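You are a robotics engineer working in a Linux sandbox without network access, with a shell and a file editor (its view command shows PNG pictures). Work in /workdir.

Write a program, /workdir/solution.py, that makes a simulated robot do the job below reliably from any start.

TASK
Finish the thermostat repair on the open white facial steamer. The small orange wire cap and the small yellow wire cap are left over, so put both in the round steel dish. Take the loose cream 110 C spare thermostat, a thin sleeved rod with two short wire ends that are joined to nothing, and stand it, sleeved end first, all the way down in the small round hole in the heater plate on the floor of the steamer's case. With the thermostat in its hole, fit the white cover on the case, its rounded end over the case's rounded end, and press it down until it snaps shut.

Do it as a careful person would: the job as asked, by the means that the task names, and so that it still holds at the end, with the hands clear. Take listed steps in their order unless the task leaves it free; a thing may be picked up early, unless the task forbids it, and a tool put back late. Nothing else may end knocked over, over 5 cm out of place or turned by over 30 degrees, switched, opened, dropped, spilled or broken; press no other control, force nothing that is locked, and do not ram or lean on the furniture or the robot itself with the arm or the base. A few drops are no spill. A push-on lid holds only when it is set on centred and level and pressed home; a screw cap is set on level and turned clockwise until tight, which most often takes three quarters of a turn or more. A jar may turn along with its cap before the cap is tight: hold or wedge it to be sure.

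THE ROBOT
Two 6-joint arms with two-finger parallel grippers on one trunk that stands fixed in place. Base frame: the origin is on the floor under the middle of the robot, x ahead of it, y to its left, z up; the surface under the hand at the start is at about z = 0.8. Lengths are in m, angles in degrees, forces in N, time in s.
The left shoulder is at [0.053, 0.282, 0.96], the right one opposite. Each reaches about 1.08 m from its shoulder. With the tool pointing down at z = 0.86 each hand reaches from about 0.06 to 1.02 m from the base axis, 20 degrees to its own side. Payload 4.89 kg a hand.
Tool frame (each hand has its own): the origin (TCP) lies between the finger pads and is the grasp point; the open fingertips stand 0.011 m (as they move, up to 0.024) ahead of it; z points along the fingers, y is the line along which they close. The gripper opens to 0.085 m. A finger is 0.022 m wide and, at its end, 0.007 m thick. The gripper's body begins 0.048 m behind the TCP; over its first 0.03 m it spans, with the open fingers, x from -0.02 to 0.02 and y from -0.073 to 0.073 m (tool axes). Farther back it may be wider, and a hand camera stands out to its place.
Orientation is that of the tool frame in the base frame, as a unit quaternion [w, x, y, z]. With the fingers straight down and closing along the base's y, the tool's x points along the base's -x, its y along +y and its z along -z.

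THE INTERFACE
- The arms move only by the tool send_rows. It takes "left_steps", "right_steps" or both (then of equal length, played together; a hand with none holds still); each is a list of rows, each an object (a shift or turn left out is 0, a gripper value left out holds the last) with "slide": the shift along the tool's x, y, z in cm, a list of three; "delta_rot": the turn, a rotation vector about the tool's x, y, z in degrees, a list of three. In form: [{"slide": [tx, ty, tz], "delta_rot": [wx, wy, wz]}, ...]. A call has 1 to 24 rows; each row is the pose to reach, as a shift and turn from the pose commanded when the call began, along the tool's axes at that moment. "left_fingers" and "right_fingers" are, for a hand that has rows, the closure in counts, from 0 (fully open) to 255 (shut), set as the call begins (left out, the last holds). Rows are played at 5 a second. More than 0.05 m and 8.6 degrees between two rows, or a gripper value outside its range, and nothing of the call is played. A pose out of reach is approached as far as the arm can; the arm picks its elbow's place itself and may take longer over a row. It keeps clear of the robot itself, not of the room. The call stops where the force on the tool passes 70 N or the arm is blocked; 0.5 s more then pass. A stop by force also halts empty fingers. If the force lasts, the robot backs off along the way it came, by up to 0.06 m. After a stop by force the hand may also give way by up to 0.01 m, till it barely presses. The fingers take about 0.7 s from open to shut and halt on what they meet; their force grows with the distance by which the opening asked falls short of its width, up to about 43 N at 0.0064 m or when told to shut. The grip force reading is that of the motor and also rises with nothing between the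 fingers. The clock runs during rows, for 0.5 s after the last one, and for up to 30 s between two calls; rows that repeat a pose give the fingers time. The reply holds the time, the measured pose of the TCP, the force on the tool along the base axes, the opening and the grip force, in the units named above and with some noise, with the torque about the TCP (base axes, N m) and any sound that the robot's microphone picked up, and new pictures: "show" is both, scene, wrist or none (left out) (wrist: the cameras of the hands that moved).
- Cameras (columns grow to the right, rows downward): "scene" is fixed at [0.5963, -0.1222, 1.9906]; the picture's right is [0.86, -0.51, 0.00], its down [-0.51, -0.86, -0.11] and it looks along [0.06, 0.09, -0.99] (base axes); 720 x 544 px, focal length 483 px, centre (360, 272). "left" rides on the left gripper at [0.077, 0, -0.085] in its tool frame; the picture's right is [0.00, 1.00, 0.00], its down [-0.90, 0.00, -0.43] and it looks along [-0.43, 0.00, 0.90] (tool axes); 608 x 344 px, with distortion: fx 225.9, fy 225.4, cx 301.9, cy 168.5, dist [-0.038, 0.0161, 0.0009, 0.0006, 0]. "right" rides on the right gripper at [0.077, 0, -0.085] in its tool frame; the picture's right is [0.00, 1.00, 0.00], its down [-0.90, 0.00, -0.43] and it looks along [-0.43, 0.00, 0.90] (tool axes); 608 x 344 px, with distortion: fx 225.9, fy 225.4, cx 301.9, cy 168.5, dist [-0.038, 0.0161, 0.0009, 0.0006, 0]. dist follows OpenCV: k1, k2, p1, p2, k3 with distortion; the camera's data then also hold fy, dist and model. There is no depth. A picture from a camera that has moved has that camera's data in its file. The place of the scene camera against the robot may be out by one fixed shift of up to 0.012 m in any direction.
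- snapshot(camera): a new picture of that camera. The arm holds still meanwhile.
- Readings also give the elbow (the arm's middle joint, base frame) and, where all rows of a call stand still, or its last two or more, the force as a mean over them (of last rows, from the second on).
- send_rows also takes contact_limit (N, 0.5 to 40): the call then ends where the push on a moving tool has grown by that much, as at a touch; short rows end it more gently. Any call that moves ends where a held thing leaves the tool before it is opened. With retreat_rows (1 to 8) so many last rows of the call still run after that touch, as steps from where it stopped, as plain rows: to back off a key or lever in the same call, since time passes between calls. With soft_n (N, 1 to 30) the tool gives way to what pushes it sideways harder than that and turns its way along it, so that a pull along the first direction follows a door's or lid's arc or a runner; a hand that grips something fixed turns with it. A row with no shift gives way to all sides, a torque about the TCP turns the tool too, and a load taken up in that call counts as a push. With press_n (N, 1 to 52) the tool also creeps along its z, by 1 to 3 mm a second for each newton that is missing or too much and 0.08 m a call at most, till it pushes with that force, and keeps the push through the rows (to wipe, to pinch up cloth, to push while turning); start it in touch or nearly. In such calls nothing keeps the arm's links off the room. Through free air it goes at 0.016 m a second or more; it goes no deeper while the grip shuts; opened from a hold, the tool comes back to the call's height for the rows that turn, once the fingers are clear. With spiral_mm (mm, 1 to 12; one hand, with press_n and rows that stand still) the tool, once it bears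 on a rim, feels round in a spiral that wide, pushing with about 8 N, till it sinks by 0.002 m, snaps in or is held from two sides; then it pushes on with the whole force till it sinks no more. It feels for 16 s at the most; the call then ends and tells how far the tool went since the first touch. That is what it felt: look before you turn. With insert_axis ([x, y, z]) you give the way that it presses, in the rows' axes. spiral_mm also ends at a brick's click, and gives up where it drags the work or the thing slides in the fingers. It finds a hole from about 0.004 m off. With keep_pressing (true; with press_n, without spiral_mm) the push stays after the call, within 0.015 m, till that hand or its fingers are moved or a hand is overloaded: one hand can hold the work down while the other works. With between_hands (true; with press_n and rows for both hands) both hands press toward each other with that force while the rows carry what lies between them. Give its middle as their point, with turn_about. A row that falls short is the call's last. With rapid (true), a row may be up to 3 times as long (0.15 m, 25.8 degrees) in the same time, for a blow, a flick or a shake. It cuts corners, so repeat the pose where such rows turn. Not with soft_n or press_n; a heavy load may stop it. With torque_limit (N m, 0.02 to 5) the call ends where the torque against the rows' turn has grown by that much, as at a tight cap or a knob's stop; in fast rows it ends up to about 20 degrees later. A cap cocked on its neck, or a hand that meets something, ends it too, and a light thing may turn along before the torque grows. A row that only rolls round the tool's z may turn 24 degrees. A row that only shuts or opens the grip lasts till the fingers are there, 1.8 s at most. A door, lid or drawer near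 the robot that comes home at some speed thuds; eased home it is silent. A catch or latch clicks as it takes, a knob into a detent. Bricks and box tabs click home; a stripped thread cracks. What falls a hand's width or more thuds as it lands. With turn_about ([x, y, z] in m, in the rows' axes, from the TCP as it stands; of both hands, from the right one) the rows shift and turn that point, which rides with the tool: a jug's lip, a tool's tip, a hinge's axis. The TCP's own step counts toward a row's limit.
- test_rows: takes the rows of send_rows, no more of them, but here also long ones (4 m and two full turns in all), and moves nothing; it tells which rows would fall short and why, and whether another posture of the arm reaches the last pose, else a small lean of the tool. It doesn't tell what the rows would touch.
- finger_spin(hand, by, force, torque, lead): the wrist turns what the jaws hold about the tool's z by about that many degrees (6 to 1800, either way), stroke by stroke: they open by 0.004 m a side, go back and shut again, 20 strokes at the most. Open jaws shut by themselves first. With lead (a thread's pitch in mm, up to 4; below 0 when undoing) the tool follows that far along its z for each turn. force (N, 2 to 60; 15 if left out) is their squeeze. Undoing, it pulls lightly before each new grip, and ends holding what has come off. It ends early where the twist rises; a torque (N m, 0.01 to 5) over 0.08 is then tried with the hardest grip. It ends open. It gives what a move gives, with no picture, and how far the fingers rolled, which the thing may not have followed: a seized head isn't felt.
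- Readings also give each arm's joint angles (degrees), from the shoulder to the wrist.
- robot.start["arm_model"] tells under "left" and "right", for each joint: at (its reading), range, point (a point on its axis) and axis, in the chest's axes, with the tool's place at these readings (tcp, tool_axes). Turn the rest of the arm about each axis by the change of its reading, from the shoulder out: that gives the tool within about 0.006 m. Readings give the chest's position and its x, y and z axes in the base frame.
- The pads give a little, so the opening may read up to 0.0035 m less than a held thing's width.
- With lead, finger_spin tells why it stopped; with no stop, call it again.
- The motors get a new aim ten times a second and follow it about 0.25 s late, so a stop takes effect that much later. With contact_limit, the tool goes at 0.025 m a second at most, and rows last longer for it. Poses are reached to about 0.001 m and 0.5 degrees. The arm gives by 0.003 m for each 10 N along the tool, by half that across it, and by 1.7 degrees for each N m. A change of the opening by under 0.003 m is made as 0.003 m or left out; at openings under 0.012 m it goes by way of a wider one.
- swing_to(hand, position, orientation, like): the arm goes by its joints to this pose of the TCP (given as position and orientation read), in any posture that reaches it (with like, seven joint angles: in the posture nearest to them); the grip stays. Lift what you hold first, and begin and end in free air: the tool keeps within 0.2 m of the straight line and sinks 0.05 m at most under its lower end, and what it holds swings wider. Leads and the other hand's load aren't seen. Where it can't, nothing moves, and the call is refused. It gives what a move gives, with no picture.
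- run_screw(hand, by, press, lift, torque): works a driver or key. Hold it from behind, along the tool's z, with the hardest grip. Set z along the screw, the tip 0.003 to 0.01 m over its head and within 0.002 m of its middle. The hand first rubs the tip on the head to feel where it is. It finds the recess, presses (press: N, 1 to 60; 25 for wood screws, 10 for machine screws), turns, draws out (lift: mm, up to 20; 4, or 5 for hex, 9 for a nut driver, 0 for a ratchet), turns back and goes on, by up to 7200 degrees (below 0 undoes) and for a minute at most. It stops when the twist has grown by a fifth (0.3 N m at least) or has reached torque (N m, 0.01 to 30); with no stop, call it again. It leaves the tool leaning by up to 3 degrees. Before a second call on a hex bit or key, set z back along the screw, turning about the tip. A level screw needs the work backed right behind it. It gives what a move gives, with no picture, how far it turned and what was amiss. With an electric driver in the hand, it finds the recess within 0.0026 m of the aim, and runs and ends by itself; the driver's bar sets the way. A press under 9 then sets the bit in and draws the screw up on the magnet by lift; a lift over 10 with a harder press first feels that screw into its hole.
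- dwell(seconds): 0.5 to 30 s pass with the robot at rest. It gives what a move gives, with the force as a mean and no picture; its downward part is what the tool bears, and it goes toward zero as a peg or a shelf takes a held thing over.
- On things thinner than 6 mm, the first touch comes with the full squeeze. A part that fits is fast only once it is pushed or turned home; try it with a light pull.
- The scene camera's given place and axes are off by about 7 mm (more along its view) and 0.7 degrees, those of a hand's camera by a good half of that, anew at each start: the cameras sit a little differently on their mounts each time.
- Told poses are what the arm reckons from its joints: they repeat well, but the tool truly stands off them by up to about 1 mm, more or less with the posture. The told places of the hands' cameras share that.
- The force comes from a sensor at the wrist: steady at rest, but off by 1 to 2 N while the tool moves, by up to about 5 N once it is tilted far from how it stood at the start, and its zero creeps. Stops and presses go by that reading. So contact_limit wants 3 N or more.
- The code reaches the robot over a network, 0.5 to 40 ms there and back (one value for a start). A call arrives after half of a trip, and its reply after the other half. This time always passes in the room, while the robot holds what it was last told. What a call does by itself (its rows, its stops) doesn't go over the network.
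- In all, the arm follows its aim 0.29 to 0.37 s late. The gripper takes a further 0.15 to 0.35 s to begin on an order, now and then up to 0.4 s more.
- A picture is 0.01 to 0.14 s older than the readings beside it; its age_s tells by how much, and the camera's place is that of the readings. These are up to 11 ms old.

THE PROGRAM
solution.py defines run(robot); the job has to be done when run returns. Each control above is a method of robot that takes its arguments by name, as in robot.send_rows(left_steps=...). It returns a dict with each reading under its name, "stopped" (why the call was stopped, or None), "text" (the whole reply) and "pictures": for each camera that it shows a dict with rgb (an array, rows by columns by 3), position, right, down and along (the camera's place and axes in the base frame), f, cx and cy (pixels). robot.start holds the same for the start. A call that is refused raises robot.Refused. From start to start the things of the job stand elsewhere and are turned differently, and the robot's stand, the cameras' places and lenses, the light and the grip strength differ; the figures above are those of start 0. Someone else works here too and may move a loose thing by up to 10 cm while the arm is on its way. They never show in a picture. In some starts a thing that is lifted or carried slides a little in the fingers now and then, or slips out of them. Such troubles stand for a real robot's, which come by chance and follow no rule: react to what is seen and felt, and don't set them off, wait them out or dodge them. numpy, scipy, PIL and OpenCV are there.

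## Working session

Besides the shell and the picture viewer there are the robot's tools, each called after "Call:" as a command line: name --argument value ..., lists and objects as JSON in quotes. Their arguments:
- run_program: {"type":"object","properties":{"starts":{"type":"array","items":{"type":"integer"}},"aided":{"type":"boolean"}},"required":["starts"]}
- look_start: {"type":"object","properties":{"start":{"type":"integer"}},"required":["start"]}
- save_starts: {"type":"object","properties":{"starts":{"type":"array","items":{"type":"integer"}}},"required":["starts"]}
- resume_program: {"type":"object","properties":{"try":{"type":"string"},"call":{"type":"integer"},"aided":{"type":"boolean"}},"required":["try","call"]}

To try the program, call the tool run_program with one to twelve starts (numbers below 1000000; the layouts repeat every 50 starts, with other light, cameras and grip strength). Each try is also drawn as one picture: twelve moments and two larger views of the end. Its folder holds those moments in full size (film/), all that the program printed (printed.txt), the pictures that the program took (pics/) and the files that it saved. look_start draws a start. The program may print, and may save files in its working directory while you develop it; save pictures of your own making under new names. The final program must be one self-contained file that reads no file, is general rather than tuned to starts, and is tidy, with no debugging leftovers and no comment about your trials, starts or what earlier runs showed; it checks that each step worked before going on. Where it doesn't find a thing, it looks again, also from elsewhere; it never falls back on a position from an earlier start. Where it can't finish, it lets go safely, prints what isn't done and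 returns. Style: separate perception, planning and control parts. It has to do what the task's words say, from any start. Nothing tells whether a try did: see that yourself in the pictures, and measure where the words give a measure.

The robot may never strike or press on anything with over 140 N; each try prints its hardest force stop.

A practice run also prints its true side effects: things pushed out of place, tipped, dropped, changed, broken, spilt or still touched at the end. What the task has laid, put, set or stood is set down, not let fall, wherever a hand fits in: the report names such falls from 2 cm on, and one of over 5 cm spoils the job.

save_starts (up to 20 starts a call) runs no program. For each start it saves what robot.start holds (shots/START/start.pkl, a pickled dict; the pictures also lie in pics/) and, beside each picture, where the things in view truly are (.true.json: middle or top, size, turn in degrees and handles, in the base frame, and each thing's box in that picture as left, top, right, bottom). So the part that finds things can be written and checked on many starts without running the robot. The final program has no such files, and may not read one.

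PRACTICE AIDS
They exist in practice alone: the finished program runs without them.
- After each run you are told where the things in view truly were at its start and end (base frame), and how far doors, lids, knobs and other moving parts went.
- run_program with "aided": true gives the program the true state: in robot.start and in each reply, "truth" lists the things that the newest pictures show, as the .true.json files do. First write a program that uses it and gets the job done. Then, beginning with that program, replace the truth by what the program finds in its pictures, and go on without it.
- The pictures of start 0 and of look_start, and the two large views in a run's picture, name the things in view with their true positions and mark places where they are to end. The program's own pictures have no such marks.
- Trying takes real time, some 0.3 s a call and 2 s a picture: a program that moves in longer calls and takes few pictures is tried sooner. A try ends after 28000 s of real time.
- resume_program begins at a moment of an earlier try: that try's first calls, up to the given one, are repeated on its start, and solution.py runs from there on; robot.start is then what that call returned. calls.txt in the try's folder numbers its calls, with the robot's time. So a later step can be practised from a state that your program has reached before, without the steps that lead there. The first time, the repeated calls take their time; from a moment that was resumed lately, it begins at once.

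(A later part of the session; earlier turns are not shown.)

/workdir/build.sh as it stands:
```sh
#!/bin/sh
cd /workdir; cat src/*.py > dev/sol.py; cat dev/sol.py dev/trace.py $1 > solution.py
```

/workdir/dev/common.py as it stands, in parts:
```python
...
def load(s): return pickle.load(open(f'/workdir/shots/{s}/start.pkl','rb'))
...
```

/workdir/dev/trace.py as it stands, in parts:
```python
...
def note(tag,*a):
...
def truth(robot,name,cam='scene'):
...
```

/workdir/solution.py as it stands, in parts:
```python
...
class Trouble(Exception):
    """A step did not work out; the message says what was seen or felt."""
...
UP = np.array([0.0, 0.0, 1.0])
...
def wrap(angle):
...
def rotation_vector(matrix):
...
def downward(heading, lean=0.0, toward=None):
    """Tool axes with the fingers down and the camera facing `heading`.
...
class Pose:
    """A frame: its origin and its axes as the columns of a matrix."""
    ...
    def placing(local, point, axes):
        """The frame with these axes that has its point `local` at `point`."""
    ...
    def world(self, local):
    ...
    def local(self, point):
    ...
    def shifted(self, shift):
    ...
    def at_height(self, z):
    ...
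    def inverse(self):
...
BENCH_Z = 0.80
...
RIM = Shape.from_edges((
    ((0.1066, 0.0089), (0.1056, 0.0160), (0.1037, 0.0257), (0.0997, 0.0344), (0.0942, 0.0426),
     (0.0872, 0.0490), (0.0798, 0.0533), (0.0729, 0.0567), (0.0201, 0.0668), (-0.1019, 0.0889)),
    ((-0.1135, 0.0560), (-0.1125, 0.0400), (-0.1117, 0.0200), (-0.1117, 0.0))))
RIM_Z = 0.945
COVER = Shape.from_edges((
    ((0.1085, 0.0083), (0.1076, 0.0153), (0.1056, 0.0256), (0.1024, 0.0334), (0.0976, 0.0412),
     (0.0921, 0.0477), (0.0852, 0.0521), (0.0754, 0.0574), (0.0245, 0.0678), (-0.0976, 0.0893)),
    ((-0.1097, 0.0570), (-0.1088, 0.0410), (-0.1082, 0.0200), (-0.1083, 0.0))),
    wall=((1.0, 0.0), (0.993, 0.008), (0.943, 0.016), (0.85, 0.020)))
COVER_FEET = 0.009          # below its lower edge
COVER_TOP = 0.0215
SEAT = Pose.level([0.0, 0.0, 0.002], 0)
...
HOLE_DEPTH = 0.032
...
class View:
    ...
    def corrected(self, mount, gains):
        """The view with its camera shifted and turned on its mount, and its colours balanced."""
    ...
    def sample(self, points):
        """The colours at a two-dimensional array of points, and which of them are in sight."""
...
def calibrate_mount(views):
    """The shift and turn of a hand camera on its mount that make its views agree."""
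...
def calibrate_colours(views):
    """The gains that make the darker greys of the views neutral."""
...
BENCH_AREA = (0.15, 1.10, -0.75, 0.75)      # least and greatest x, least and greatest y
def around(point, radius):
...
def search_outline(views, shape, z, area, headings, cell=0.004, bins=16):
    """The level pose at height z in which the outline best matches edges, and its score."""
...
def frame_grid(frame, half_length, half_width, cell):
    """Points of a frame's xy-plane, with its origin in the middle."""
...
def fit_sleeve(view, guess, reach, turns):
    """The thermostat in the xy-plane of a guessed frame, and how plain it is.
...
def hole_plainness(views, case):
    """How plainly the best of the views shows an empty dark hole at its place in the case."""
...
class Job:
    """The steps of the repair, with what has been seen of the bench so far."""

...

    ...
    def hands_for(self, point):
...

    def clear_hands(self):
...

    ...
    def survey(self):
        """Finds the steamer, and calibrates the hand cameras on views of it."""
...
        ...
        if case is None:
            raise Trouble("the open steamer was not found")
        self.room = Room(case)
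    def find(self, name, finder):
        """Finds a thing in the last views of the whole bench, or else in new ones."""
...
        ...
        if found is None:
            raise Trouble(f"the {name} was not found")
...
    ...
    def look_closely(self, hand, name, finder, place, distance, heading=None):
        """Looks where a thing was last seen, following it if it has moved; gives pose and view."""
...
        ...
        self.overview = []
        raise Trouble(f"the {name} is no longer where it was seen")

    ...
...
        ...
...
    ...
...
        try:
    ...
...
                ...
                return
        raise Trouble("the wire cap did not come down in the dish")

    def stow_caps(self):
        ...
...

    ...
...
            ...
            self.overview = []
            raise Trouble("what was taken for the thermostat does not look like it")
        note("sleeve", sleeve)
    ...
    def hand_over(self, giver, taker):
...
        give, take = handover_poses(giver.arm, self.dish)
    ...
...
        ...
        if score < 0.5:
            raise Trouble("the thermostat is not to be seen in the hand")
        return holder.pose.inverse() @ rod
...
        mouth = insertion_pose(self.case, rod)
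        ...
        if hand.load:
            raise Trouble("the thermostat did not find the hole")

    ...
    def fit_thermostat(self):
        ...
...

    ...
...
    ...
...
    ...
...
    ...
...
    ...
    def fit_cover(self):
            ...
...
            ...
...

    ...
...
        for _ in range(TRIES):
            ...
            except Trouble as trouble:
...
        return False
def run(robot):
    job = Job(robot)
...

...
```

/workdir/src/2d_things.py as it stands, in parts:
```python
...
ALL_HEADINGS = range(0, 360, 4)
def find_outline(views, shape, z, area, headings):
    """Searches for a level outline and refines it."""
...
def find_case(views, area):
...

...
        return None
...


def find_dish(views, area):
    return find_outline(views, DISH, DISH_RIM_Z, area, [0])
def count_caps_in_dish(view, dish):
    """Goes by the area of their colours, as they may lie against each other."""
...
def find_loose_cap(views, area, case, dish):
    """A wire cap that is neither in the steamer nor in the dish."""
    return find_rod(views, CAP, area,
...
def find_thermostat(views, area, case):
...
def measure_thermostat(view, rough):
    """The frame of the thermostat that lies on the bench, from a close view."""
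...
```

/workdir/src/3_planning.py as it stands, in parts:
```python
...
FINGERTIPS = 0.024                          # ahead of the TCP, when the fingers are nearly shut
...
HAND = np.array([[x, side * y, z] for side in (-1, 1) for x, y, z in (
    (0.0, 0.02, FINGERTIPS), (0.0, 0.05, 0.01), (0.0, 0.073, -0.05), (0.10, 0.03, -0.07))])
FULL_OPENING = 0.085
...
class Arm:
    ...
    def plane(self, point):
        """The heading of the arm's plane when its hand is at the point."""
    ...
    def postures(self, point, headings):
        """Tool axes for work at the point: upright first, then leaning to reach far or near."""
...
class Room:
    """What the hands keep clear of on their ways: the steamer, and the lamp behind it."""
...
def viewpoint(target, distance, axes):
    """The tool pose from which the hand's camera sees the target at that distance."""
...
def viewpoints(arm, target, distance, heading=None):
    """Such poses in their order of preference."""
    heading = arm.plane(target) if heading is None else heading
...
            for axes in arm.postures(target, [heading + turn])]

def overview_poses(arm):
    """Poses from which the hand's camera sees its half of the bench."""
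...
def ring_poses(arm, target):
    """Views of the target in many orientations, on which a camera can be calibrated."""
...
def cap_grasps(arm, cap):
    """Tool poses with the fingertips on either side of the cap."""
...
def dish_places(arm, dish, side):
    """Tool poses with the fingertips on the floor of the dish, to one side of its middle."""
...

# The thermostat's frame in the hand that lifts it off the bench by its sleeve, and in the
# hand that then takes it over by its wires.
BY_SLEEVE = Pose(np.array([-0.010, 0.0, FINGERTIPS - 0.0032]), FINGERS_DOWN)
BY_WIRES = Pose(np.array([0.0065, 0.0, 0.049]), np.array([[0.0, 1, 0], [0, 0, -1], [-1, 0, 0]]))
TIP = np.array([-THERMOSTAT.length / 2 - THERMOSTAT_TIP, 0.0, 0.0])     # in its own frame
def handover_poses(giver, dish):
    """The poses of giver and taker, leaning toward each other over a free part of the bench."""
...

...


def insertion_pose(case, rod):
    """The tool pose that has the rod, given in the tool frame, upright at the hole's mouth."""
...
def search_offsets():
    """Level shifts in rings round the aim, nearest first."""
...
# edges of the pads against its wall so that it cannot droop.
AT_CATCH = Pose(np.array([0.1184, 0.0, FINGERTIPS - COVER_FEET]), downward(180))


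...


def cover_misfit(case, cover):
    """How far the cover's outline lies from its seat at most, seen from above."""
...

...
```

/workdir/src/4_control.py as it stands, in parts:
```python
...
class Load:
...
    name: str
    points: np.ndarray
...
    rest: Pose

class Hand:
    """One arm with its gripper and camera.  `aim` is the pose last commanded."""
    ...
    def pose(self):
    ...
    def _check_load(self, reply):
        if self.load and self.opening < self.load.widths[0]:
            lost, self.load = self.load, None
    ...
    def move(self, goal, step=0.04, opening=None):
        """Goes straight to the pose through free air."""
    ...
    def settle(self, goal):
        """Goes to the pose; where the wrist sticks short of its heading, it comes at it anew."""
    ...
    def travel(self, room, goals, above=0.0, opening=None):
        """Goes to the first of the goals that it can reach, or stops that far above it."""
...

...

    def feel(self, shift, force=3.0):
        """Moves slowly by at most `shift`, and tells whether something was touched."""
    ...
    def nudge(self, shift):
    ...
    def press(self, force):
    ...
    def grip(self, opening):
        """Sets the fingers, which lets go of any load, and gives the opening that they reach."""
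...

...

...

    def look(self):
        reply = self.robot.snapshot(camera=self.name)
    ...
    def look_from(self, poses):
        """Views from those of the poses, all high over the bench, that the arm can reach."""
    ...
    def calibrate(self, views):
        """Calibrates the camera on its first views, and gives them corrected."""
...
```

```bash
cd /workdir
python3 - <<'E'
s=open('src/3_planning.py').read()
s=s.replace('''    return [viewpoint(target, distance, axes) for turn in (0, -45, 45, -90, 90)
            for axes in arm.postures(target, [heading + turn])]''','''    return [viewpoint(target, distance + farther, axes)
            for farther in (0.0, 0.08) for turn in (0, -45, 45, -90, 90)
            for axes in arm.postures(target, [heading + turn])]''')
s=s.replace("FINGERTIPS - COVER_FEET + 0.0013]","FINGERTIPS - COVER_FEET]")
s=s.replace('''def insertion_pose(''','''def lay_down_pose(arm, spot):
    """The tool pose in which a thermostat held by its wires lies as flat as it can at the spot."""
    return Pose.placing(BY_WIRES.world(TIP), spot, downward(90 * arm.side, -60))


def insertion_pose(''')
s+='''def pressing_pose(case):
    """The tool pose with the shut fingertips on the middle of the seated cover."""
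    middle = (case @ SEAT).world([-0.013, 0, COVER_TOP])
    return Pose.placing([0, 0, FINGERTIPS], middle, downward(case.heading - 90))


'''
open('src/3_planning.py','w').write(s)
s=open('src/2d_things.py').read()
s=s.replace('''def find_dish(''','''def find_cover_on_case(view, case):
    """The cover, if it lies on the case at all: the open case is dark inside."""
    colours, _ = view.sample(frame_grid(case, 0.05, 0.03, 0.002))
    note("dark", np.mean(colours.max(axis=2) < 90))
    if np.mean(colours.max(axis=2) < 90) > 0.15:
        return None
    return find_outline([view], COVER, RIM_Z + 0.003, around(case.origin, 0.05),
                        case.heading + np.arange(-30, 31, 3))


def find_dish(''')
open('src/2d_things.py','w').write(s)
s=open('src/4_control.py').read()
s=s.replace('''    """A held thing: its points in the tool frame, its least width, and where it can be put back."""
    name: str
    points: np.ndarray
    width: float
''','''    """A held thing: its points in the tool frame, the range of its width, and a resting place."""
    name: str
    points: np.ndarray
    widths: tuple
''')
s=s.replace("self.opening < self.load.width:","self.opening < self.load.widths[0]:")
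s=s.replace('''    def look(self):''','''    def take(self, load, squeeze=0.0):
        """Shuts the fingers, and checks by their opening that they hold the thing."""
        before = self.opening
        if not load.widths[0] < self.grip(squeeze) < load.widths[1]:
            self.grip(before)
            raise Trouble(f"the {self.name} hand did not get hold of the {load.name}")
        self.load = load

    def let_go(self):
        self.grip(self.opening + 0.012)

    def look(self):''')
open('src/4_control.py','w').write(s)
E
cat > src/5_job.py <<'E'
# ---------------------------------------------------------------------------------------
# The job
# ---------------------------------------------------------------------------------------

TRIES = 5


class Job:
    """The steps of the repair, with what has been seen of the bench so far."""

    def __init__(self, robot):
        readings = dict(robot.start)
        self.hands = [Hand(robot, name, readings) for name in ("left", "right")]
        self.overview = []
        self.room = self.dish = None

    @property
    def case(self):
        return self.room.case

    def hands_for(self, point):
        """The hand on the point's side of the bench, and the other, which it sends out of the way."""
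        hand, other = self.hands if point[1] > self.case.origin[1] - 0.03 else self.hands[::-1]
        other.park(self.room)
        return hand, other

    def clear_hands(self):
        """Sets down what the hands hold, and parks them."""
        for hand in sorted(self.hands, key=lambda hand: hand.load is not None):
            if hand.load:
                hand.travel(self.room, [hand.load.rest], above=0.04)
                hand.feel(-0.06 * UP)
                hand.let_go()
            hand.park(self.room)

    # -- Looking ------------------------------------------------------------------------

    def look_over_bench(self, hand):
        views = hand.look_from(overview_poses(hand.arm))
        hand.park(self.room)
        return views

    def survey(self):
        """Finds the steamer, and calibrates the hand cameras on views of it."""
        self.clear_hands()
        seen = [self.look_over_bench(hand) for hand in self.hands]
        rough, score = search_outline(seen[0] + seen[1], RIM, RIM_Z, BENCH_AREA, ALL_HEADINGS)
        note("rough", rough, score)
        self.overview = []
        for hand, views in zip(self.hands, seen):
            views += hand.look_from(ring_poses(hand.arm, rough.origin))
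            hand.park(self.room)
            self.overview += hand.calibrate(views)
        case = find_case(self.overview, around(rough.origin, 0.05))
        if case is None:
            raise Trouble("the open steamer was not found")
        self.room = Room(case)

    def find(self, name, finder):
        """Finds a thing in the last views of the whole bench, or else in new ones."""
        found = finder(self.overview, BENCH_AREA) if self.overview else None
        if found is None:
            self.clear_hands()
            self.overview = [view for hand in self.hands for view in self.look_over_bench(hand)]
            found = finder(self.overview, BENCH_AREA)
        if found is None:
            raise Trouble(f"the {name} was not found")
        note("found", name, found)
        return found

    def look_at(self, hand, place, distance, heading=None):
        hand.travel(self.room, viewpoints(hand.arm, place, distance, heading),
                    opening=None if hand.load else FULL_OPENING)
        return hand.look()

    def look_closely(self, hand, name, finder, place, distance, heading=None):
        """Looks where a thing was last seen, following it if it has moved; gives pose and view."""
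        heading = hand.arm.plane(place) if heading is None else heading
        for farther, turn in ((0.0, 0), (0.07, 50), (0.07, -50)):
            view = self.look_at(hand, place, distance + farther, heading + turn)
            found = finder([view], around(place, 0.15))
            if found is not None and (farther or np.linalg.norm(found.origin - place) > 0.05):
                place = found.origin
                view = self.look_at(hand, place, distance, heading + turn)
                found = finder([view], around(place, 0.05))
            note("close", name, found)
            if found is not None:
                return found, view
        self.overview = []
        raise Trouble(f"the {name} is no longer where it was seen")

    def measure_case(self, hand, turn):
        case, view = self.look_closely(hand, "steamer", find_case, self.case.origin, 0.22,
                                       self.case.heading + turn)
        self.room = Room(case)
        return view

    def touch_bench(self, hand, reach, lift):
        """Lowers the fingertips until they touch the bench or the mat, and lifts them just off it."""
        touched = hand.feel(-reach * UP)
        note("bench", hand.pose)
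        if not touched or hand.pose.world(HAND)[:, 2].min() > BENCH_Z + 0.011:
            raise Trouble("the fingers did not come down on the bench")
        hand.move(hand.aim.at_height(hand.pose.origin[2] + lift))

    # -- The wire caps ------------------------------------------------------------------

    def measure_dish(self, hand):
        """Gives the number of caps in the dish."""
        try:
            self.dish, view = self.look_closely(hand, "dish", find_dish, self.dish.origin, 0.20)
        except Trouble:
            self.dish = None
            raise
        return count_caps_in_dish(view, self.dish)

    def pick_cap(self):
        def finder(views, area):
            return find_loose_cap(views, area, self.case, self.dish)

        rough = self.find("wire cap", finder)
        hand, _ = self.hands_for(rough.origin)
        cap, _ = self.look_closely(hand, "wire cap", finder, rough.origin, 0.19)
        hand.travel(self.room, cap_grasps(hand.arm, cap), above=0.03, opening=0.026)
        self.touch_bench(hand, 0.045, lift=0.001)
        hand.take(Load("wire cap", HAND[:1], (0.006, 0.016), hand.aim), squeeze=0.004)
        note("gripped", hand.pose, hand.opening)
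        return hand

    def put_cap_in_dish(self, hand):
        for _ in range(TRIES):
            side = -1 if self.measure_dish(hand) else 1
            hand.travel(self.room, dish_places(hand.arm, self.dish, side), above=0.04)
            touched = hand.feel(-0.05 * UP)
            note("down", hand.pose, hand.opening)
            if touched and find_dish([hand.look()], around(self.dish.origin, 0.01)):
                hand.let_go()
                return
        raise Trouble("the wire cap did not come down in the dish")

    def stow_caps(self):
        self.dish = self.dish or self.find("dish", find_dish)
        hand, _ = self.hands_for(self.dish.origin)
        for _ in range(2 - self.measure_dish(hand)):
            hand = self.pick_cap()
            self.put_cap_in_dish(hand)
        if self.measure_dish(hand) < 2:
            raise Trouble("there are not two wire caps to be seen in the dish")

    # -- The thermostat -----------------------------------------------------------------

    def pick_thermostat(self):
        """Lifts it by its sleeve; gives the hand that holds it, and the other."""
        def finder(views, area):
            return find_thermostat(views, area, self.case)

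        rough = self.find("thermostat", finder)
        hand, other = self.hands_for(rough.origin)
        rough, view = self.look_closely(hand, "thermostat", finder, rough.origin, 0.17)
        sleeve = measure_thermostat(view, rough)
        if sleeve is None:
            self.overview = []
            raise Trouble("what was taken for the thermostat does not look like it")
        note("sleeve", sleeve)
        hand.travel(self.room, [sleeve @ BY_SLEEVE.inverse()], above=0.03, opening=0.028)
        self.touch_bench(hand, 0.045, lift=0.001)
        hand.take(Load("thermostat", BY_SLEEVE.world([TIP, -2 * TIP]), (0.004, 0.009), hand.aim))
        note("gripped", hand.pose, hand.opening)
        return hand, other

    def hand_over(self, giver, taker):
        """Passes the thermostat on, so that it sticks out along the fingers, held by its wires."""
        give, take = handover_poses(giver.arm, self.dish)
        short = take.shifted(-0.06 * take.axes[:, 2])
        rest = lay_down_pose(taker.arm, giver.load.rest.world(BY_SLEEVE.origin))
        giver.travel(self.room, [give])
        taker.travel(self.room, [short], opening=0.026)
        taker.move(take, step=0.02)
        try:
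            taker.take(Load("thermostat", BY_WIRES.world([TIP]), (0.0005, 0.004), rest))
        except Trouble:
            taker.move(short, step=0.02)
            raise
        note("wires", taker.pose, taker.opening)
        giver.grip(0.028)
        giver.nudge(-0.04 * give.axes[:, 2])

    def measure_held_thermostat(self, watcher, holder):
        """Its frame in the tool frame of the hand that holds it."""
        expected = holder.pose @ BY_WIRES
        watcher.move(viewpoint(expected.origin, 0.18, watcher.aim.axes), opening=FULL_OPENING)
        rod, score = fit_sleeve(watcher.look(), expected, 0.012, range(-20, 21))
        note("rod", holder.pose.inverse() @ rod, score, rotation_vector(expected.axes.T @ rod.axes).round(1))
        if score < 0.5:
            raise Trouble("the thermostat is not to be seen in the hand")
        return holder.pose.inverse() @ rod

    def insert_thermostat(self, hand, rod):
        """Feels for the hole, and lets go only where the rod has gone down to its bottom."""
        mouth = insertion_pose(self.case, rod)
        hand.travel(self.room, [mouth], above=0.14)
        hand.move(mouth.shifted(0.05 * UP), step=0.02)
        for offset in search_offsets():
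            hand.move(mouth.shifted(offset).at_height(hand.aim.origin[2]))
            touched = hand.feel((mouth.origin[2] - HOLE_DEPTH - 0.012 - hand.aim.origin[2]) * UP)
            note("depth", hand.pose, mouth.origin[2] - hand.pose.origin[2], offset)
            if touched and mouth.origin[2] - hand.pose.origin[2] > HOLE_DEPTH / 2:
                hand.feel(-0.01 * UP, force=4.0)
                note("bottom", mouth.origin[2] - hand.pose.origin[2])
                hand.let_go()
                break
            hand.nudge(0.004 * UP)
        hand.move(hand.aim.at_height(mouth.origin[2] + 0.14), step=0.015)
        if hand.load:
            raise Trouble("the thermostat did not find the hole")

    def hole_looks_empty(self, hand):
        view = self.measure_case(hand, -140)
        note("plain", hole_plainness([view], self.case))
        return hole_plainness([view], self.case) > 0.5

    def fit_thermostat(self):
        giver, taker = self.pick_thermostat()
        self.hand_over(giver, taker)
        rod = self.measure_held_thermostat(giver, taker)
        giver.park(self.room)
        self.measure_case(taker, -79)
        self.insert_thermostat(taker, rod)
        if self.hole_looks_empty(taker):
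            raise Trouble("the hole still looks empty")

    # -- The cover ----------------------------------------------------------------------

    def take_catch(self, hand, cover):
        """From beside the catch, moves in until the pads are at the cover's wall, and shuts."""
        hand.move(hand.aim.shifted(-0.008 * cover.axes[:, 0]), step=0.003)
        points = AT_CATCH.local(COVER.points - COVER_FEET * UP)
        hand.take(Load("cover", points, (0.008, 0.012), hand.aim))
        note("gripped", hand.pose, hand.opening)

    def release_catch(self, hand):
        hand.grip(0.025)
        hand.nudge(0.04 * UP)

    def bring_cover(self, hand, rough):
        """Carries it high, as its free end may hang down, and sets it on the case."""
        cover, _ = self.look_closely(hand, "cover", find_cover, rough.origin, 0.27, rough.heading + 180)
        hand.travel(self.room, [beside_catch(cover)], above=0.04, opening=0.018)
        self.touch_bench(hand, 0.05, lift=0.0)
        self.take_catch(hand, cover)
        place = hand.travel(self.room, [self.case @ SEAT @ ERR @ AT_CATCH], above=0.09)
        note("carried", truth(hand.robot, "cover"))
        hand.move(place.shifted(0.018 * UP), step=0.015)
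        hand.settle(place.shifted(0.018 * UP))
        for force in (3.0, 6.0):
            if hand.pose.origin[2] > place.origin[2] + 0.010:
                hand.feel((place.origin[2] - hand.aim.origin[2]) * UP, force)
        note("laid", hand.pose, (hand.pose.origin - place.origin).round(4), wrap(hand.pose.heading - place.heading))
        self.release_catch(hand)

    def slide_cover_home(self, hand, cover):
        """Takes the cover by its catch where it lies askew on the rim, and slides it into its seat."""
        z = RIM_Z + FINGERTIPS + 0.001
        hand.travel(self.room, [beside_catch(cover).at_height(z)], above=0.04, opening=0.018)
        if hand.feel(-0.04 * UP):
            hand.move(hand.aim.at_height(hand.pose.origin[2] + 0.001))
        self.take_catch(hand, cover)
        hand.load = None
        home = (self.case @ AT_CATCH).at_height(hand.aim.origin[2] + 0.001)
        hand.move(home, step=0.003)
        hand.settle(home)
        self.release_catch(hand)

    def press_cover(self, hand):
        """Presses on it with growing force, if it lies low enough, until it snaps."""
        top = hand.travel(self.room, [pressing_pose(self.case)], above=0.03, opening=0.0)
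        hand.heard_snap = False
        hand.feel(-0.036 * UP)
        note("top", hand.pose.origin[2] - top.origin[2])
        if abs(hand.pose.origin[2] - top.origin[2]) < 0.005:
            for force in (20, 32, 42, 52):
                if not hand.heard_snap:
                    hand.press(force)
        hand.move(top.shifted(0.04 * UP), step=0.015)
        return hand.heard_snap

    def look_at_cover_on_case(self, hand):
        view = self.look_at(hand, self.case.origin, 0.21, self.case.heading - 90)
        cover = find_cover_on_case(view, self.case)
        note("seat", cover and self.case.inverse() @ cover, cover and cover_misfit(self.case, cover))
        return cover

    def fit_cover(self):
        rough = self.find("cover", find_cover)
        hand, _ = self.hands_for(rough.origin)
        self.measure_case(hand, -90)
        self.bring_cover(hand, rough)
        for _ in range(TRIES):
            cover = self.look_at_cover_on_case(hand)
            if cover is None:
                raise Trouble("the cover does not lie on the case")
            if cover_misfit(self.case, cover) < 0.0025 and self.press_cover(hand):
                return
            self.slide_cover_home(hand, cover)
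        raise Trouble("the cover did not snap shut")

    # -- The whole ----------------------------------------------------------------------

    def attempt(self, step):
        """Tries a step several times, with empty hands each time; tells whether it worked."""
        for _ in range(TRIES):
            try:
                self.clear_hands()
                step()
                return True
            except Trouble as trouble:
                print(f"Trouble: {trouble}.")
        return False


def run(robot):
    job = Job(robot)
    steps = [("find the open steamer", job.survey),
             ("put both wire caps in the dish", job.stow_caps),
             ("stand the spare thermostat in the hole", job.fit_thermostat),
             ("fit the cover and snap it shut", job.fit_cover)]
    while steps and job.attempt(steps[0][1]):
        print(f"Done: {steps.pop(0)[0]}.")
    if not job.attempt(job.clear_hands):
        print("Not done: clear the hands.")
    for task, _ in steps:
        print(f"Not done: {task}.")


E
python3 - <<'E'
s=open('/workdir/src/3_planning.py').read()
s=s.replace('''def cover_misfit(''','''def beside_catch(cover):
    """The tool pose from which the open fingers slide in on either side of the catch."""
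    return cover @ AT_CATCH.shifted([0.0055, 0, 0])


def cover_misfit(''')
open('/workdir/src/3_planning.py','w').write(s)
s=open('/workdir/src/4_control.py').read()
s=s.replace('''    def feel(self''','''    def park(self, room):
        """Goes out of the other hand's way.  Until the room is known, the hand is high above it."""
        goal = self.arm.parking
        if np.linalg.norm(self.aim.origin - goal.origin) > 0.01:
            routes = room.routes(self.arm, self.aim, goal, self.body) if room else ()
            for waypoint in next(iter(routes), [goal]):
                self.move(waypoint)

    def feel(self''')
s=s.replace('''        self.mount, self.gains = calibrate_mount(views), calibrate_colours(views)
        return [view.corrected(self.mount, self.gains) for view in views]
''','''        mount, gains = calibrate_mount(views), calibrate_colours(views)
        self.mount, self.gains = self.mount + mount, self.gains * gains
        return [view.corrected(mount, gains) for view in views]
''')
open('/workdir/src/4_control.py','w').write(s)
E
echo 'ERR=Pose.level([0,0,0],0)' >> dev/trace.py
echo 'ERR=Pose.level([0.002,0.004,0],-1)' > dev/x.py; ./build.sh dev/x.py; python3 -c "import solution"
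```

```text
(no output)
```

Call:
run_program --starts '[48,4,26]' --aided true

```text
start 48: the program ran to its end; ended at 408 s after 343 calls; force stops 0; side effects: none; picture: runs/021_start48/film.png
truly, at the start (base frame, m): wire cap middle [0.944, 0.266, 0.81], turned 96.0 degrees; steel parts dish middle [0.424, 0.23, 0.821], turned 89.0 degrees; wire cap middle [0.952, 0.227, 0.81], turned 79.0 degrees; spare thermostat middle [0.451, -0.2, 0.804], turned 90.0 degrees; facial steamer middle [0.695, -0.058, 0.875], turned -90.0 degrees; steam nozzle middle [0.695, -0.3, 0.87], turned to 0.0 degrees (shut 0.0, open 90.0); white switch lead middle [0.655, 0.013, 0.9]; steamer power switch middle [0.592, -0.019, 0.884], turned to -25.0 degrees (shut -25.0, open 25.0); white lamp lead middle [0.669, 0.026, 0.881]; red wire middle [0.696, -0.01, 0.884]; heat knob middle [0.595, -0.074, 0.889], turned to 35.0 degrees (shut -35.0, open 35.0); blue wire middle [0.711, 0.014, 0.871]; brown wire middle [0.669, 0.005, 0.851]; red wire splice middle [0.705, -0.048, 0.882], turned 106.0 degrees; heater wire middle [0.712, -0.002, 0.857]; thermostat lead middle [0.649, -0.03, 0.842]
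truly, at the end (base frame, m): wire cap middle [0.421, 0.211, 0.819], turned 81.0 degrees; steel parts dish middle [0.424, 0.23, 0.821], turned 89.0 degrees; wire cap middle [0.424, 0.246, 0.819], turned 82.0 degrees; spare thermostat middle [0.724, -0.041, 0.85], turned -169.0 degrees; heater hole top [0.723, -0.04, 0.819], turned -90.0 degrees; facial steamer middle [0.695, -0.058, 0.875], turned -90.0 degrees; pliers middle [0.609, -0.568, 0.808], turned -15.0 degrees; steamer cord middle [0.593, 0.441, 0.807]; fuse test button middle [0.644, 0.63, 0.831], slid to -0.0 (shut 0.0, open 0.002)
truly, parts that move: steam nozzle turns from 0 (shut) to 90 (open) degrees: 0 at the start, 0 to 0 on the way, 0 at the end; steamer power switch turns from -25 (shut) to 25 (open) degrees: -25 at the start, -25 to -25 on the way, -25 at the end; heat knob turns from -35 (shut) to 35 (open) degrees: 35 at the start, 35 to 35 on the way, 35 at the end; fuse test button slides from 0 (shut) to 2 (open) mm: -0 at the start, -0 to -0 on the way, -0 at the end; breaker test button slides from 0 (shut) to 2 (open) mm: -0 at the start, -0 to -0 on the way, -0 at the end; outlet breaker turns from -25 (shut) to 25 (open) degrees: 25 at the start, 25 to 25 on the way, 25 at the end; work lamp switch turns from -25 (shut) to 25 (open) degrees: 25 at the start, 25 to 25 on the way, 25 at the end; arm set screw turns from 0 (shut) to 540 (open) degrees: 0 at the start, 0 to 0 on the way, 0 at the end
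 89.8, -22.1] [0.1, 0.2, -0.3] 2 (None,) {}
Trouble: the left hand fell short of its goal.
[298 p46]    off left [-2.   1.3 -0.7] [0.7077, -0.0766, 1.1493] h129.94 [27.9, 57.9, 0.0, 1.2, 61.1, 89.7, -22.2] [0.5, 0.5, -0.2] 2 (None,) {}
[299 p46]    off left [-2.   1.3 -0.7] [0.7077, -0.0766, 1.1493] h129.94 [27.9, 57.9, 0.0, 1.2, 61.1, 89.7, -22.2] [0.7, 0.6, -0.1] 2 (None,) {}
[300 p46]    off left [-2.   1.4 -1.6] [0.7077, -0.0765, 1.1484] h129.94 [27.9, 57.9, 0.0, 1.3, 61.2, 89.8, -22.2] [0.7, 0.5, 0.3] 2 (None,) {}
Trouble: the left hand fell short of its goal.
[305 p46]    off left [ -1.1  -0.4 -11.3] [0.3589, 0.5596, 1.1387] h-179.88 [-49.8, -26.7, 0.0, 110.8, 84.3, 89.0, -49.7] [0.6, -0.7, 0.3] 20 (None,) {}
[306 p46] found cover [0.9017, -0.478, 0.809] h98.19
[312 p46]    off right [-2.3  2.5  4.3] [0.7238, -0.056, 1.1543] h-179.77 [18.5, 38.6, 0.0, 36.1, 75.0, 89.9, 18.3] [-0.2, 0.3, 0.2] 17 (0.085,) {}
[315 p47] close steamer [0.6946, -0.0566, 0.945] h89.97
[318 p47]    off right [ 1.3  1.  -1.7] [0.8716, -0.4914, 1.0739] h98.21 [-14.8, 40.8, 0.0, 46.6, 95.7, 89.1, 67.0] [0.0, 0.0, -0.2] 13 (0.085,) {}
[322 p48] close cover [0.9012, -0.4753, 0.809] h97.96
[327 p48]    off right [0.1 0.2 1.5] [0.8841, -0.3524, 0.8655] h98.44 [-4.7, 52.7, 0.0, 53.8, 106.9, 89.7, 76.9] [-0.1, 0.4, 0.4] 2 (0.018,) {}
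[332 p48] bench [0.8838, -0.352, 0.8236] h98.44
[335 p48] gripped [0.885, -0.3601, 0.8237] h98.44 0.0100
[344 p48]    off right [-2.7 -1.4  1.5] [0.6901, 0.0624, 1.0535] h89.35 [27.7, 42.9, 0.0, 43.7, 87.0, 89.8, 118.3] [0.1, 0.3, -1.1] 19 (None,) {}
[345 p48] carried [([0.692, -0.057, 1.04], -90.0, 2, [1.021, 1.06])]
[354 p48] laid [0.693, 0.0641, 0.965] h89.03 [0.0002 0.0003 0.003 ] 0.0555
[361 p49] dark 0.0000
[361 p49] seat [0.0009, 0.0043, 0.003] h-0.26 0.0050
[371 p49]    off right [0.9 1.4 0.1] [0.6918, 0.0616, 0.9701] h90.16 [27.6, 43.5, 0.0, 54.7, 98.8, 89.9, 117.5] [1.2, 3.8, 0.2] 1 (0.0,) {}
[371 p49] gripped [0.6918, 0.0616, 0.9701] h90.16 0.0100
[392 p50] dark 0.0000
[392 p50] seat [0.0003, 0.0011, 0.003] h0.04 0.0012
[397 p50] top -0.0002
[399 p50]    ! right None snap [0.6954, -0.0697, 0.9921] h180.00 0.0000
[400 p50]    off right [  0.5  -0.3 -10.1] [0.6951, -0.0699, 1.0224] h180.00 [18.1, 31.6, 0.0, 67.0, 99.1, 89.5, 18.0] [-0.1, 0.3, 0.6] 4 (None,) {}
Done: fit the cover and snap it shut.
[406 p50]    off right [ 1.1 -1.2 -4.7] [0.3611, -0.5612, 1.1453] h180.00 [-49.3, -25.8, 0.0, 109.2, 83.1, 89.4, -49.3] [0.3, 0.8, 0.0] 16 (None,) {}

start 4: the program ran to its end; ended at 351 s after 272 calls; force stops 1, the hardest at 86 N; side effects: none; picture: runs/021_start4/film.png
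truly, at the start (base frame, m): wire cap middle [0.894, 0.416, 0.81], turned 96.0 degrees; steel parts dish middle [0.341, 0.13, 0.821], turned 152.0 degrees; wire cap middle [0.902, 0.377, 0.81], turned 79.0 degrees; spare thermostat middle [0.401, -0.05, 0.804], turned 90.0 degrees; heater hole top [0.673, 0.11, 0.819], turned -90.0 degrees; facial steamer middle [0.645, 0.092, 0.875], turned -90.0 degrees; white switch lead middle [0.605, 0.163, 0.9]; steamer power switch middle [0.542, 0.131, 0.884], turned to -25.0 degrees (shut -25.0, open 25.0); red wire middle [0.646, 0.14, 0.884]; blue wire middle [0.661, 0.164, 0.871]; heat knob middle [0.546, 0.076, 0.889], turned to 35.0 degrees (shut -35.0, open 35.0); heater wire middle [0.663, 0.148, 0.857]; insulating tape middle [0.65, 0.435, 0.814], turned 50.0 degrees; thermostat lead middle [0.599, 0.12, 0.842]; red wire splice middle [0.655, 0.102, 0.882], turned 106.0 degrees; thermostat lead middle [0.614, 0.096, 0.861]
truly, at the end (base frame, m): wire cap middle [0.333, 0.115, 0.819], turned 64.0 degrees; steel parts dish middle [0.341, 0.13, 0.821], turned 152.0 degrees; wire cap middle [0.349, 0.145, 0.819], turned 64.0 degrees; spare thermostat middle [0.692, 0.115, 0.85], turned 176.0 degrees; heater hole top [0.693, 0.115, 0.819], turned -104.0 degrees; facial steamer middle [0.661, 0.105, 0.875], turned -104.0 degrees; steamer cord middle [0.563, 0.596, 0.808]; pliers middle [0.559, -0.418, 0.808], turned -15.0 degrees
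truly, parts that move: steamer power switch turns from -25 (shut) to 25 (open) degrees: -25 at the start, -25 to -25 on the way, -25 at the end; heat knob turns from -35 (shut) to 35 (open) degrees: 35 at the start, 35 to 35 on the way, 35 at the end; steam nozzle turns from 0 (shut) to 90 (open) degrees: 0 at the start, 0 to 0 on the way, 0 at the end; work lamp switch turns from -25 (shut) to 25 (open) degrees: 25 at the start, 25 to 25 on the way, 25 at the end; arm set screw turns from 0 (shut) to 540 (open) degrees: 0 at the start, 0 to 0 on the way, 0 at the end; rear strap screw turns from 0 (shut) to 540 (open) degrees: 0 at the start, 0 to 0 on the way, 0 at the end; front strap screw turns from 0 (shut) to 540 (open) degrees: 0 at the start, 0 to 0 on the way, 0 at the end; corner plate screw turns from 0 (shut) to 540 (open) degrees: 0 at the start, 0 to 0 on the way, 0 at the end
.5, 0.0, 55.4, 92.2, 90.4, 87.6] [8.5, -3.6, 17.4] 19 (None,) {}
[295 p38]    off right [ 2.8 -1.7 10.7] [0.7836, -0.2132, 1.0599] h97.86 [5.9, 35.2, 0.0, 55.9, 92.2, 90.7, 88.0] [17.9, -8.6, 34.6] 2 (None,) {}
[296 p38]    off right [ 3.  -2.5  9.6] [0.7838, -0.214, 1.0588] h98.43 [5.8, 35.5, 0.0, 55.5, 91.6, 90.4, 87.4] [26.4, -13.5, 51.3] 2 (None,) {}
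Trouble: the right hand fell short of its goal.
[299 p38]    ! right stopped in row 2 (right hand): the force on the tool passed its limit at 86 N (the readings are from after the stop); the commanded pose is now the measured one None [0.7836, -0.2121, 1.0583] h98.75 0.0096
[299 p38]    off right [ 2.3 -0.6  0.8] [0.7836, -0.2121, 1.0583] h98.75 [6.1, 35.8, 0.0, 55.1, 91.5, 91.2, 87.3] [-1.3, 0.5, 0.6] 8 (None,) {}
Trouble: the right hand was stopped: stopped in row 2 (right hand): the force on the tool passed its limit at 86 N (the readings are from after the stop); the commanded pose is now the measured one.
[300 p38]    off right [ 2.4 -0.6 -3.2] [0.7832, -0.2121, 1.0551] h97.86 [5.6, 35.8, 0.0, 55.2, 90.9, 89.4, 87.8] [0.0, 0.3, -1.3] 2 (None,) {}
[302 p38]    ! right stopped in row 5 (right hand): the held thing left the tool; the commanded pose is now the measured one None [0.8166, -0.211, 0.9564] h97.86 0.0000
Trouble: the cover slipped out of the right hand.
[309 p38]    off right [-1.3  1.3 -0.3] [0.3587, -0.5587, 1.1497] h179.77 [-49.1, -25.8, 0.0, 108.4, 81.9, 89.8, -48.9] [0.5, 0.5, 0.4] 15 (None,) {}
[310 p38] found cover [0.853, -0.3263, 0.809] h98.01
[316 p38]    off right [ 1.7 -1.6  3.3] [0.6783, 0.0919, 1.1533] h179.77 [29.8, 56.9, 0.0, 1.9, 58.7, 89.3, 30.0] [-0.3, 0.1, 0.4] 20 (0.085,) {}
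[319 p39] close steamer [0.6615, 0.1063, 0.945] h76.17
[322 p39]    off right [-1.3 -0.9 -5.4] [0.8295, -0.3461, 1.0702] h97.74 [-4.7, 34.3, 0.0, 57.8, 99.3, 89.4, 77.6] [0.0, 0.4, 0.0] 13 (0.085,) {}
[326 p40] close cover None
[333 p41]    off right [-0.3  0.3  1.8] [0.7794, -0.194, 1.0573] h147.84 [7.0, 36.1, 0.0, 54.5, 90.5, 89.4, 39.3] [0.0, 0.1, 0.4] 5 (0.085,) {}
[335 p42] close cover None
[343 p44] close cover None
Trouble: the cover is no longer where it was seen.
[345 p44]    off right [ 1.2 -1.1  0.3] [0.7493, -0.1997, 1.1503] h47.90 [6.8, 32.3, 0.0, 46.9, 78.9, 89.3, 138.9] [0.2, -0.1, 0.0] 6 (None,) {}
[350 p44]    off right [-2.   1.2 -0.9] [0.358, -0.5588, 1.1491] h179.66 [-49.2, -26.0, 0.0, 108.6, 82.0, 89.7, -49.0] [0.0, 0.8, 0.3] 20 (None,) {}
Not done: fit the cover and snap it shut.

start 26: the program ran to its end; ended at 425 s after 324 calls; force stops 0; side effects: none; picture: runs/021_start26/film.png
truly, at the start (base frame, m): wire cap middle [0.894, 0.266, 0.81], turned 96.0 degrees; steel parts dish middle [0.27, 0.225, 0.821], turned -167.0 degrees; wire cap middle [0.902, 0.227, 0.81], turned 79.0 degrees; spare thermostat middle [0.401, -0.2, 0.804], turned 90.0 degrees; heater hole top [0.673, -0.04, 0.819], turned -90.0 degrees; facial steamer middle [0.645, -0.058, 0.875], turned -90.0 degrees; heat knob middle [0.545, -0.074, 0.889], turned to 35.0 degrees (shut -35.0, open 35.0); arm set screw middle [0.641, -0.092, 0.886], turned to 0.0 degrees (shut 0.0, open 540.0); insulating tape middle [0.65, 0.285, 0.814], turned 50.0 degrees; steam nozzle middle [0.645, -0.3, 0.87], turned to 0.0 degrees (shut 0.0, open 90.0); steamer power switch middle [0.542, -0.019, 0.884], turned to -25.0 degrees (shut -25.0, open 25.0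); wired thermostat middle [0.596, -0.082, 0.844], turned 177.0 degrees; thermostat lead middle [0.614, -0.054, 0.861]; red wire splice middle [0.655, -0.048, 0.882], turned 106.0 degrees; steamer cord middle [0.543, 0.441, 0.807]; blackened fuse middle [0.62, 0.42, 0.803], turned -11.0 degrees
truly, at the end (base frame, m): wire cap middle [0.275, 0.241, 0.819], turned 75.0 degrees; steel parts dish middle [0.27, 0.225, 0.821], turned -167.0 degrees; wire cap middle [0.266, 0.208, 0.819], turned 75.0 degrees; spare thermostat middle [0.673, -0.041, 0.85], turned -169.0 degrees; heater hole top [0.674, -0.041, 0.819], turned -90.0 degrees; facial steamer middle [0.645, -0.058, 0.875], turned -90.0 degrees; pliers middle [0.559, -0.568, 0.808], turned -15.0 degrees; fuse test button middle [0.594, 0.63, 0.831], slid to -0.0 (shut 0.0, open 0.002); steamer cord middle [0.544, 0.441, 0.807]; fuse tester middle [0.63, 0.63, 0.818], turned -90.0 degrees
truly, parts that move: heat knob turns from -35 (shut) to 35 (open) degrees: 35 at the start, 35 to 35 on the way, 35 at the end; arm set screw turns from 0 (shut) to 540 (open) degrees: 0 at the start, 0 to 0 on the way, 0 at the end; steam nozzle turns from 0 (shut) to 90 (open) degrees: 0 at the start, 0 to 0 on the way, 0 at the end; steamer power switch turns from -25 (shut) to 25 (open) degrees: -25 at the start, -25 to -25 on the way, -25 at the end; fuse test button slides from 0 (shut) to 2 (open) mm: -0 at the start, -0 to -0 on the way, -0 at the end; breaker test button slides from 0 (shut) to 2 (open) mm: -0 at the start, -0 to -0 on the way, -0 at the end; outlet breaker turns from -25 (shut) to 25 (open) degrees: 25 at the start, 25 to 25 on the way, 25 at the end; front strap screw turns from 0 (shut) to 540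 (open) degrees: 0 at the start, 0 to 0 on the way, 0 at the end
6447, -0.057, 0.945] h90.06
[290 p40]    off right [ 1.6 -0.2  0.1] [0.8218, -0.4917, 1.0757] h98.00 [-15.6, 32.2, 0.0, 60.5, 101.3, 89.6, 66.2] [-0.1, 0.7, 0.6] 13 (0.085,) {}
[292 p41] close cover [0.8525, -0.4807, 0.809] h98.09
[301 p41] bench [0.8359, -0.3578, 0.8242] h98.19
[305 p41] gripped [0.8367, -0.3652, 0.8242] h98.19 0.0100
[308 p41]    ! right stopped in row 6 (right hand): the held thing left the tool; the commanded pose is now the measured one thud [0.7895, -0.3652, 1.0254] h98.19 0.0000
Trouble: the cover slipped out of the right hand.
[313 p41]    off right [-0.2 -0.3 -3. ] [0.3598, -0.5603, 1.147] h-179.89 [-49.1, -26.1, 0.0, 109.2, 83.1, 89.8, -49.3] [0.2, 0.5, 0.8] 13 (None,) {}
[314 p41] found cover [0.8519, -0.4774, 0.809] h98.02
[319 p41]    off right [-1.   0.9  1.5] [0.6745, -0.0561, 1.1515] h-179.88 [19.9, 30.2, 0.0, 50.1, 80.6, 90.3, 19.9] [-0.4, -0.2, 0.4] 16 (0.085,) {}
[322 p42] close steamer [0.6447, -0.0572, 0.945] h90.04
[325 p42]    off right [1.4 0.1 1.1] [0.8216, -0.4914, 1.0767] h97.86 [-15.6, 32.4, 0.0, 60.1, 100.8, 89.6, 66.5] [-0.2, 0.8, 0.3] 13 (0.085,) {}
[327 p43] close cover [0.8206, -0.4759, 0.809] h97.63
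[336 p43] bench [0.8048, -0.3531, 0.824] h97.54
[341 p43] gripped [0.8053, -0.3612, 0.8242] h97.54 0.0100
[345 p43]    off right [-1.6  0.1 -0.3] [0.7781, -0.3609, 1.0517] h97.54 [-6.1, 30.6, 0.0, 64.1, 94.8, 89.7, 76.3] [-0.3, 0.0, -0.9] 8 (None,) {}
[350 p43]    off right [-1.8 -0.6 -1.2] [0.6408, 0.0626, 1.0508] h89.35 [29.5, 35.9, 0.0, 55.9, 92.2, 89.9, 120.1] [0.3, -0.2, -0.5] 19 (None,) {}
[352 p43] carried [([0.642, -0.057, 1.043], -90.0, 0, [1.027, 1.06])]
[367 p43] laid [0.6436, 0.0639, 0.9653] h89.35 [0.001  0.0007 0.0033] 0.3113
[375 p44] dark 0.0000
[375 p44] seat [0.0009, 0.0025, 0.003] h-0.31 0.0033
[385 p44] gripped [0.6434, 0.0602, 0.9704] h90.00 0.0100
[394 p44]    off right [ 1.4  0.4 -0.6] [0.646, 0.0616, 0.9704] h89.68 [29.3, 38.0, 0.0, 64.3, 102.7, 90.1, 119.5] [0.9, 0.7, 0.4] 2 (None,) {}
[406 p45] dark 0.0000
[406 p45] seat [0.0001, 0.0005, 0.003] h-0.13 0.0008
[413 p45] top 0.0001
[416 p45]    ! right None snap [0.6454, -0.0703, 0.9924] h-179.77 0.0000
[418 p45]    off right [  0.4  -0.  -15.9] [0.6451, -0.0702, 1.0166] h-179.77 [19.6, 25.7, 0.0, 76.9, 103.0, 90.2, 19.4] [0.2, -0.1, -0.2] 4 (None,) {}
Done: fit the cover and snap it shut.
[424 p45]    off right [ 0.8 -0.1 -1.3] [0.3608, -0.5601, 1.1487] h-179.77 [-49.1, -26.2, 0.0, 109.0, 83.2, 89.6, -49.3] [0.0, 0.6, 0.4] 16 (None,) {}
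```

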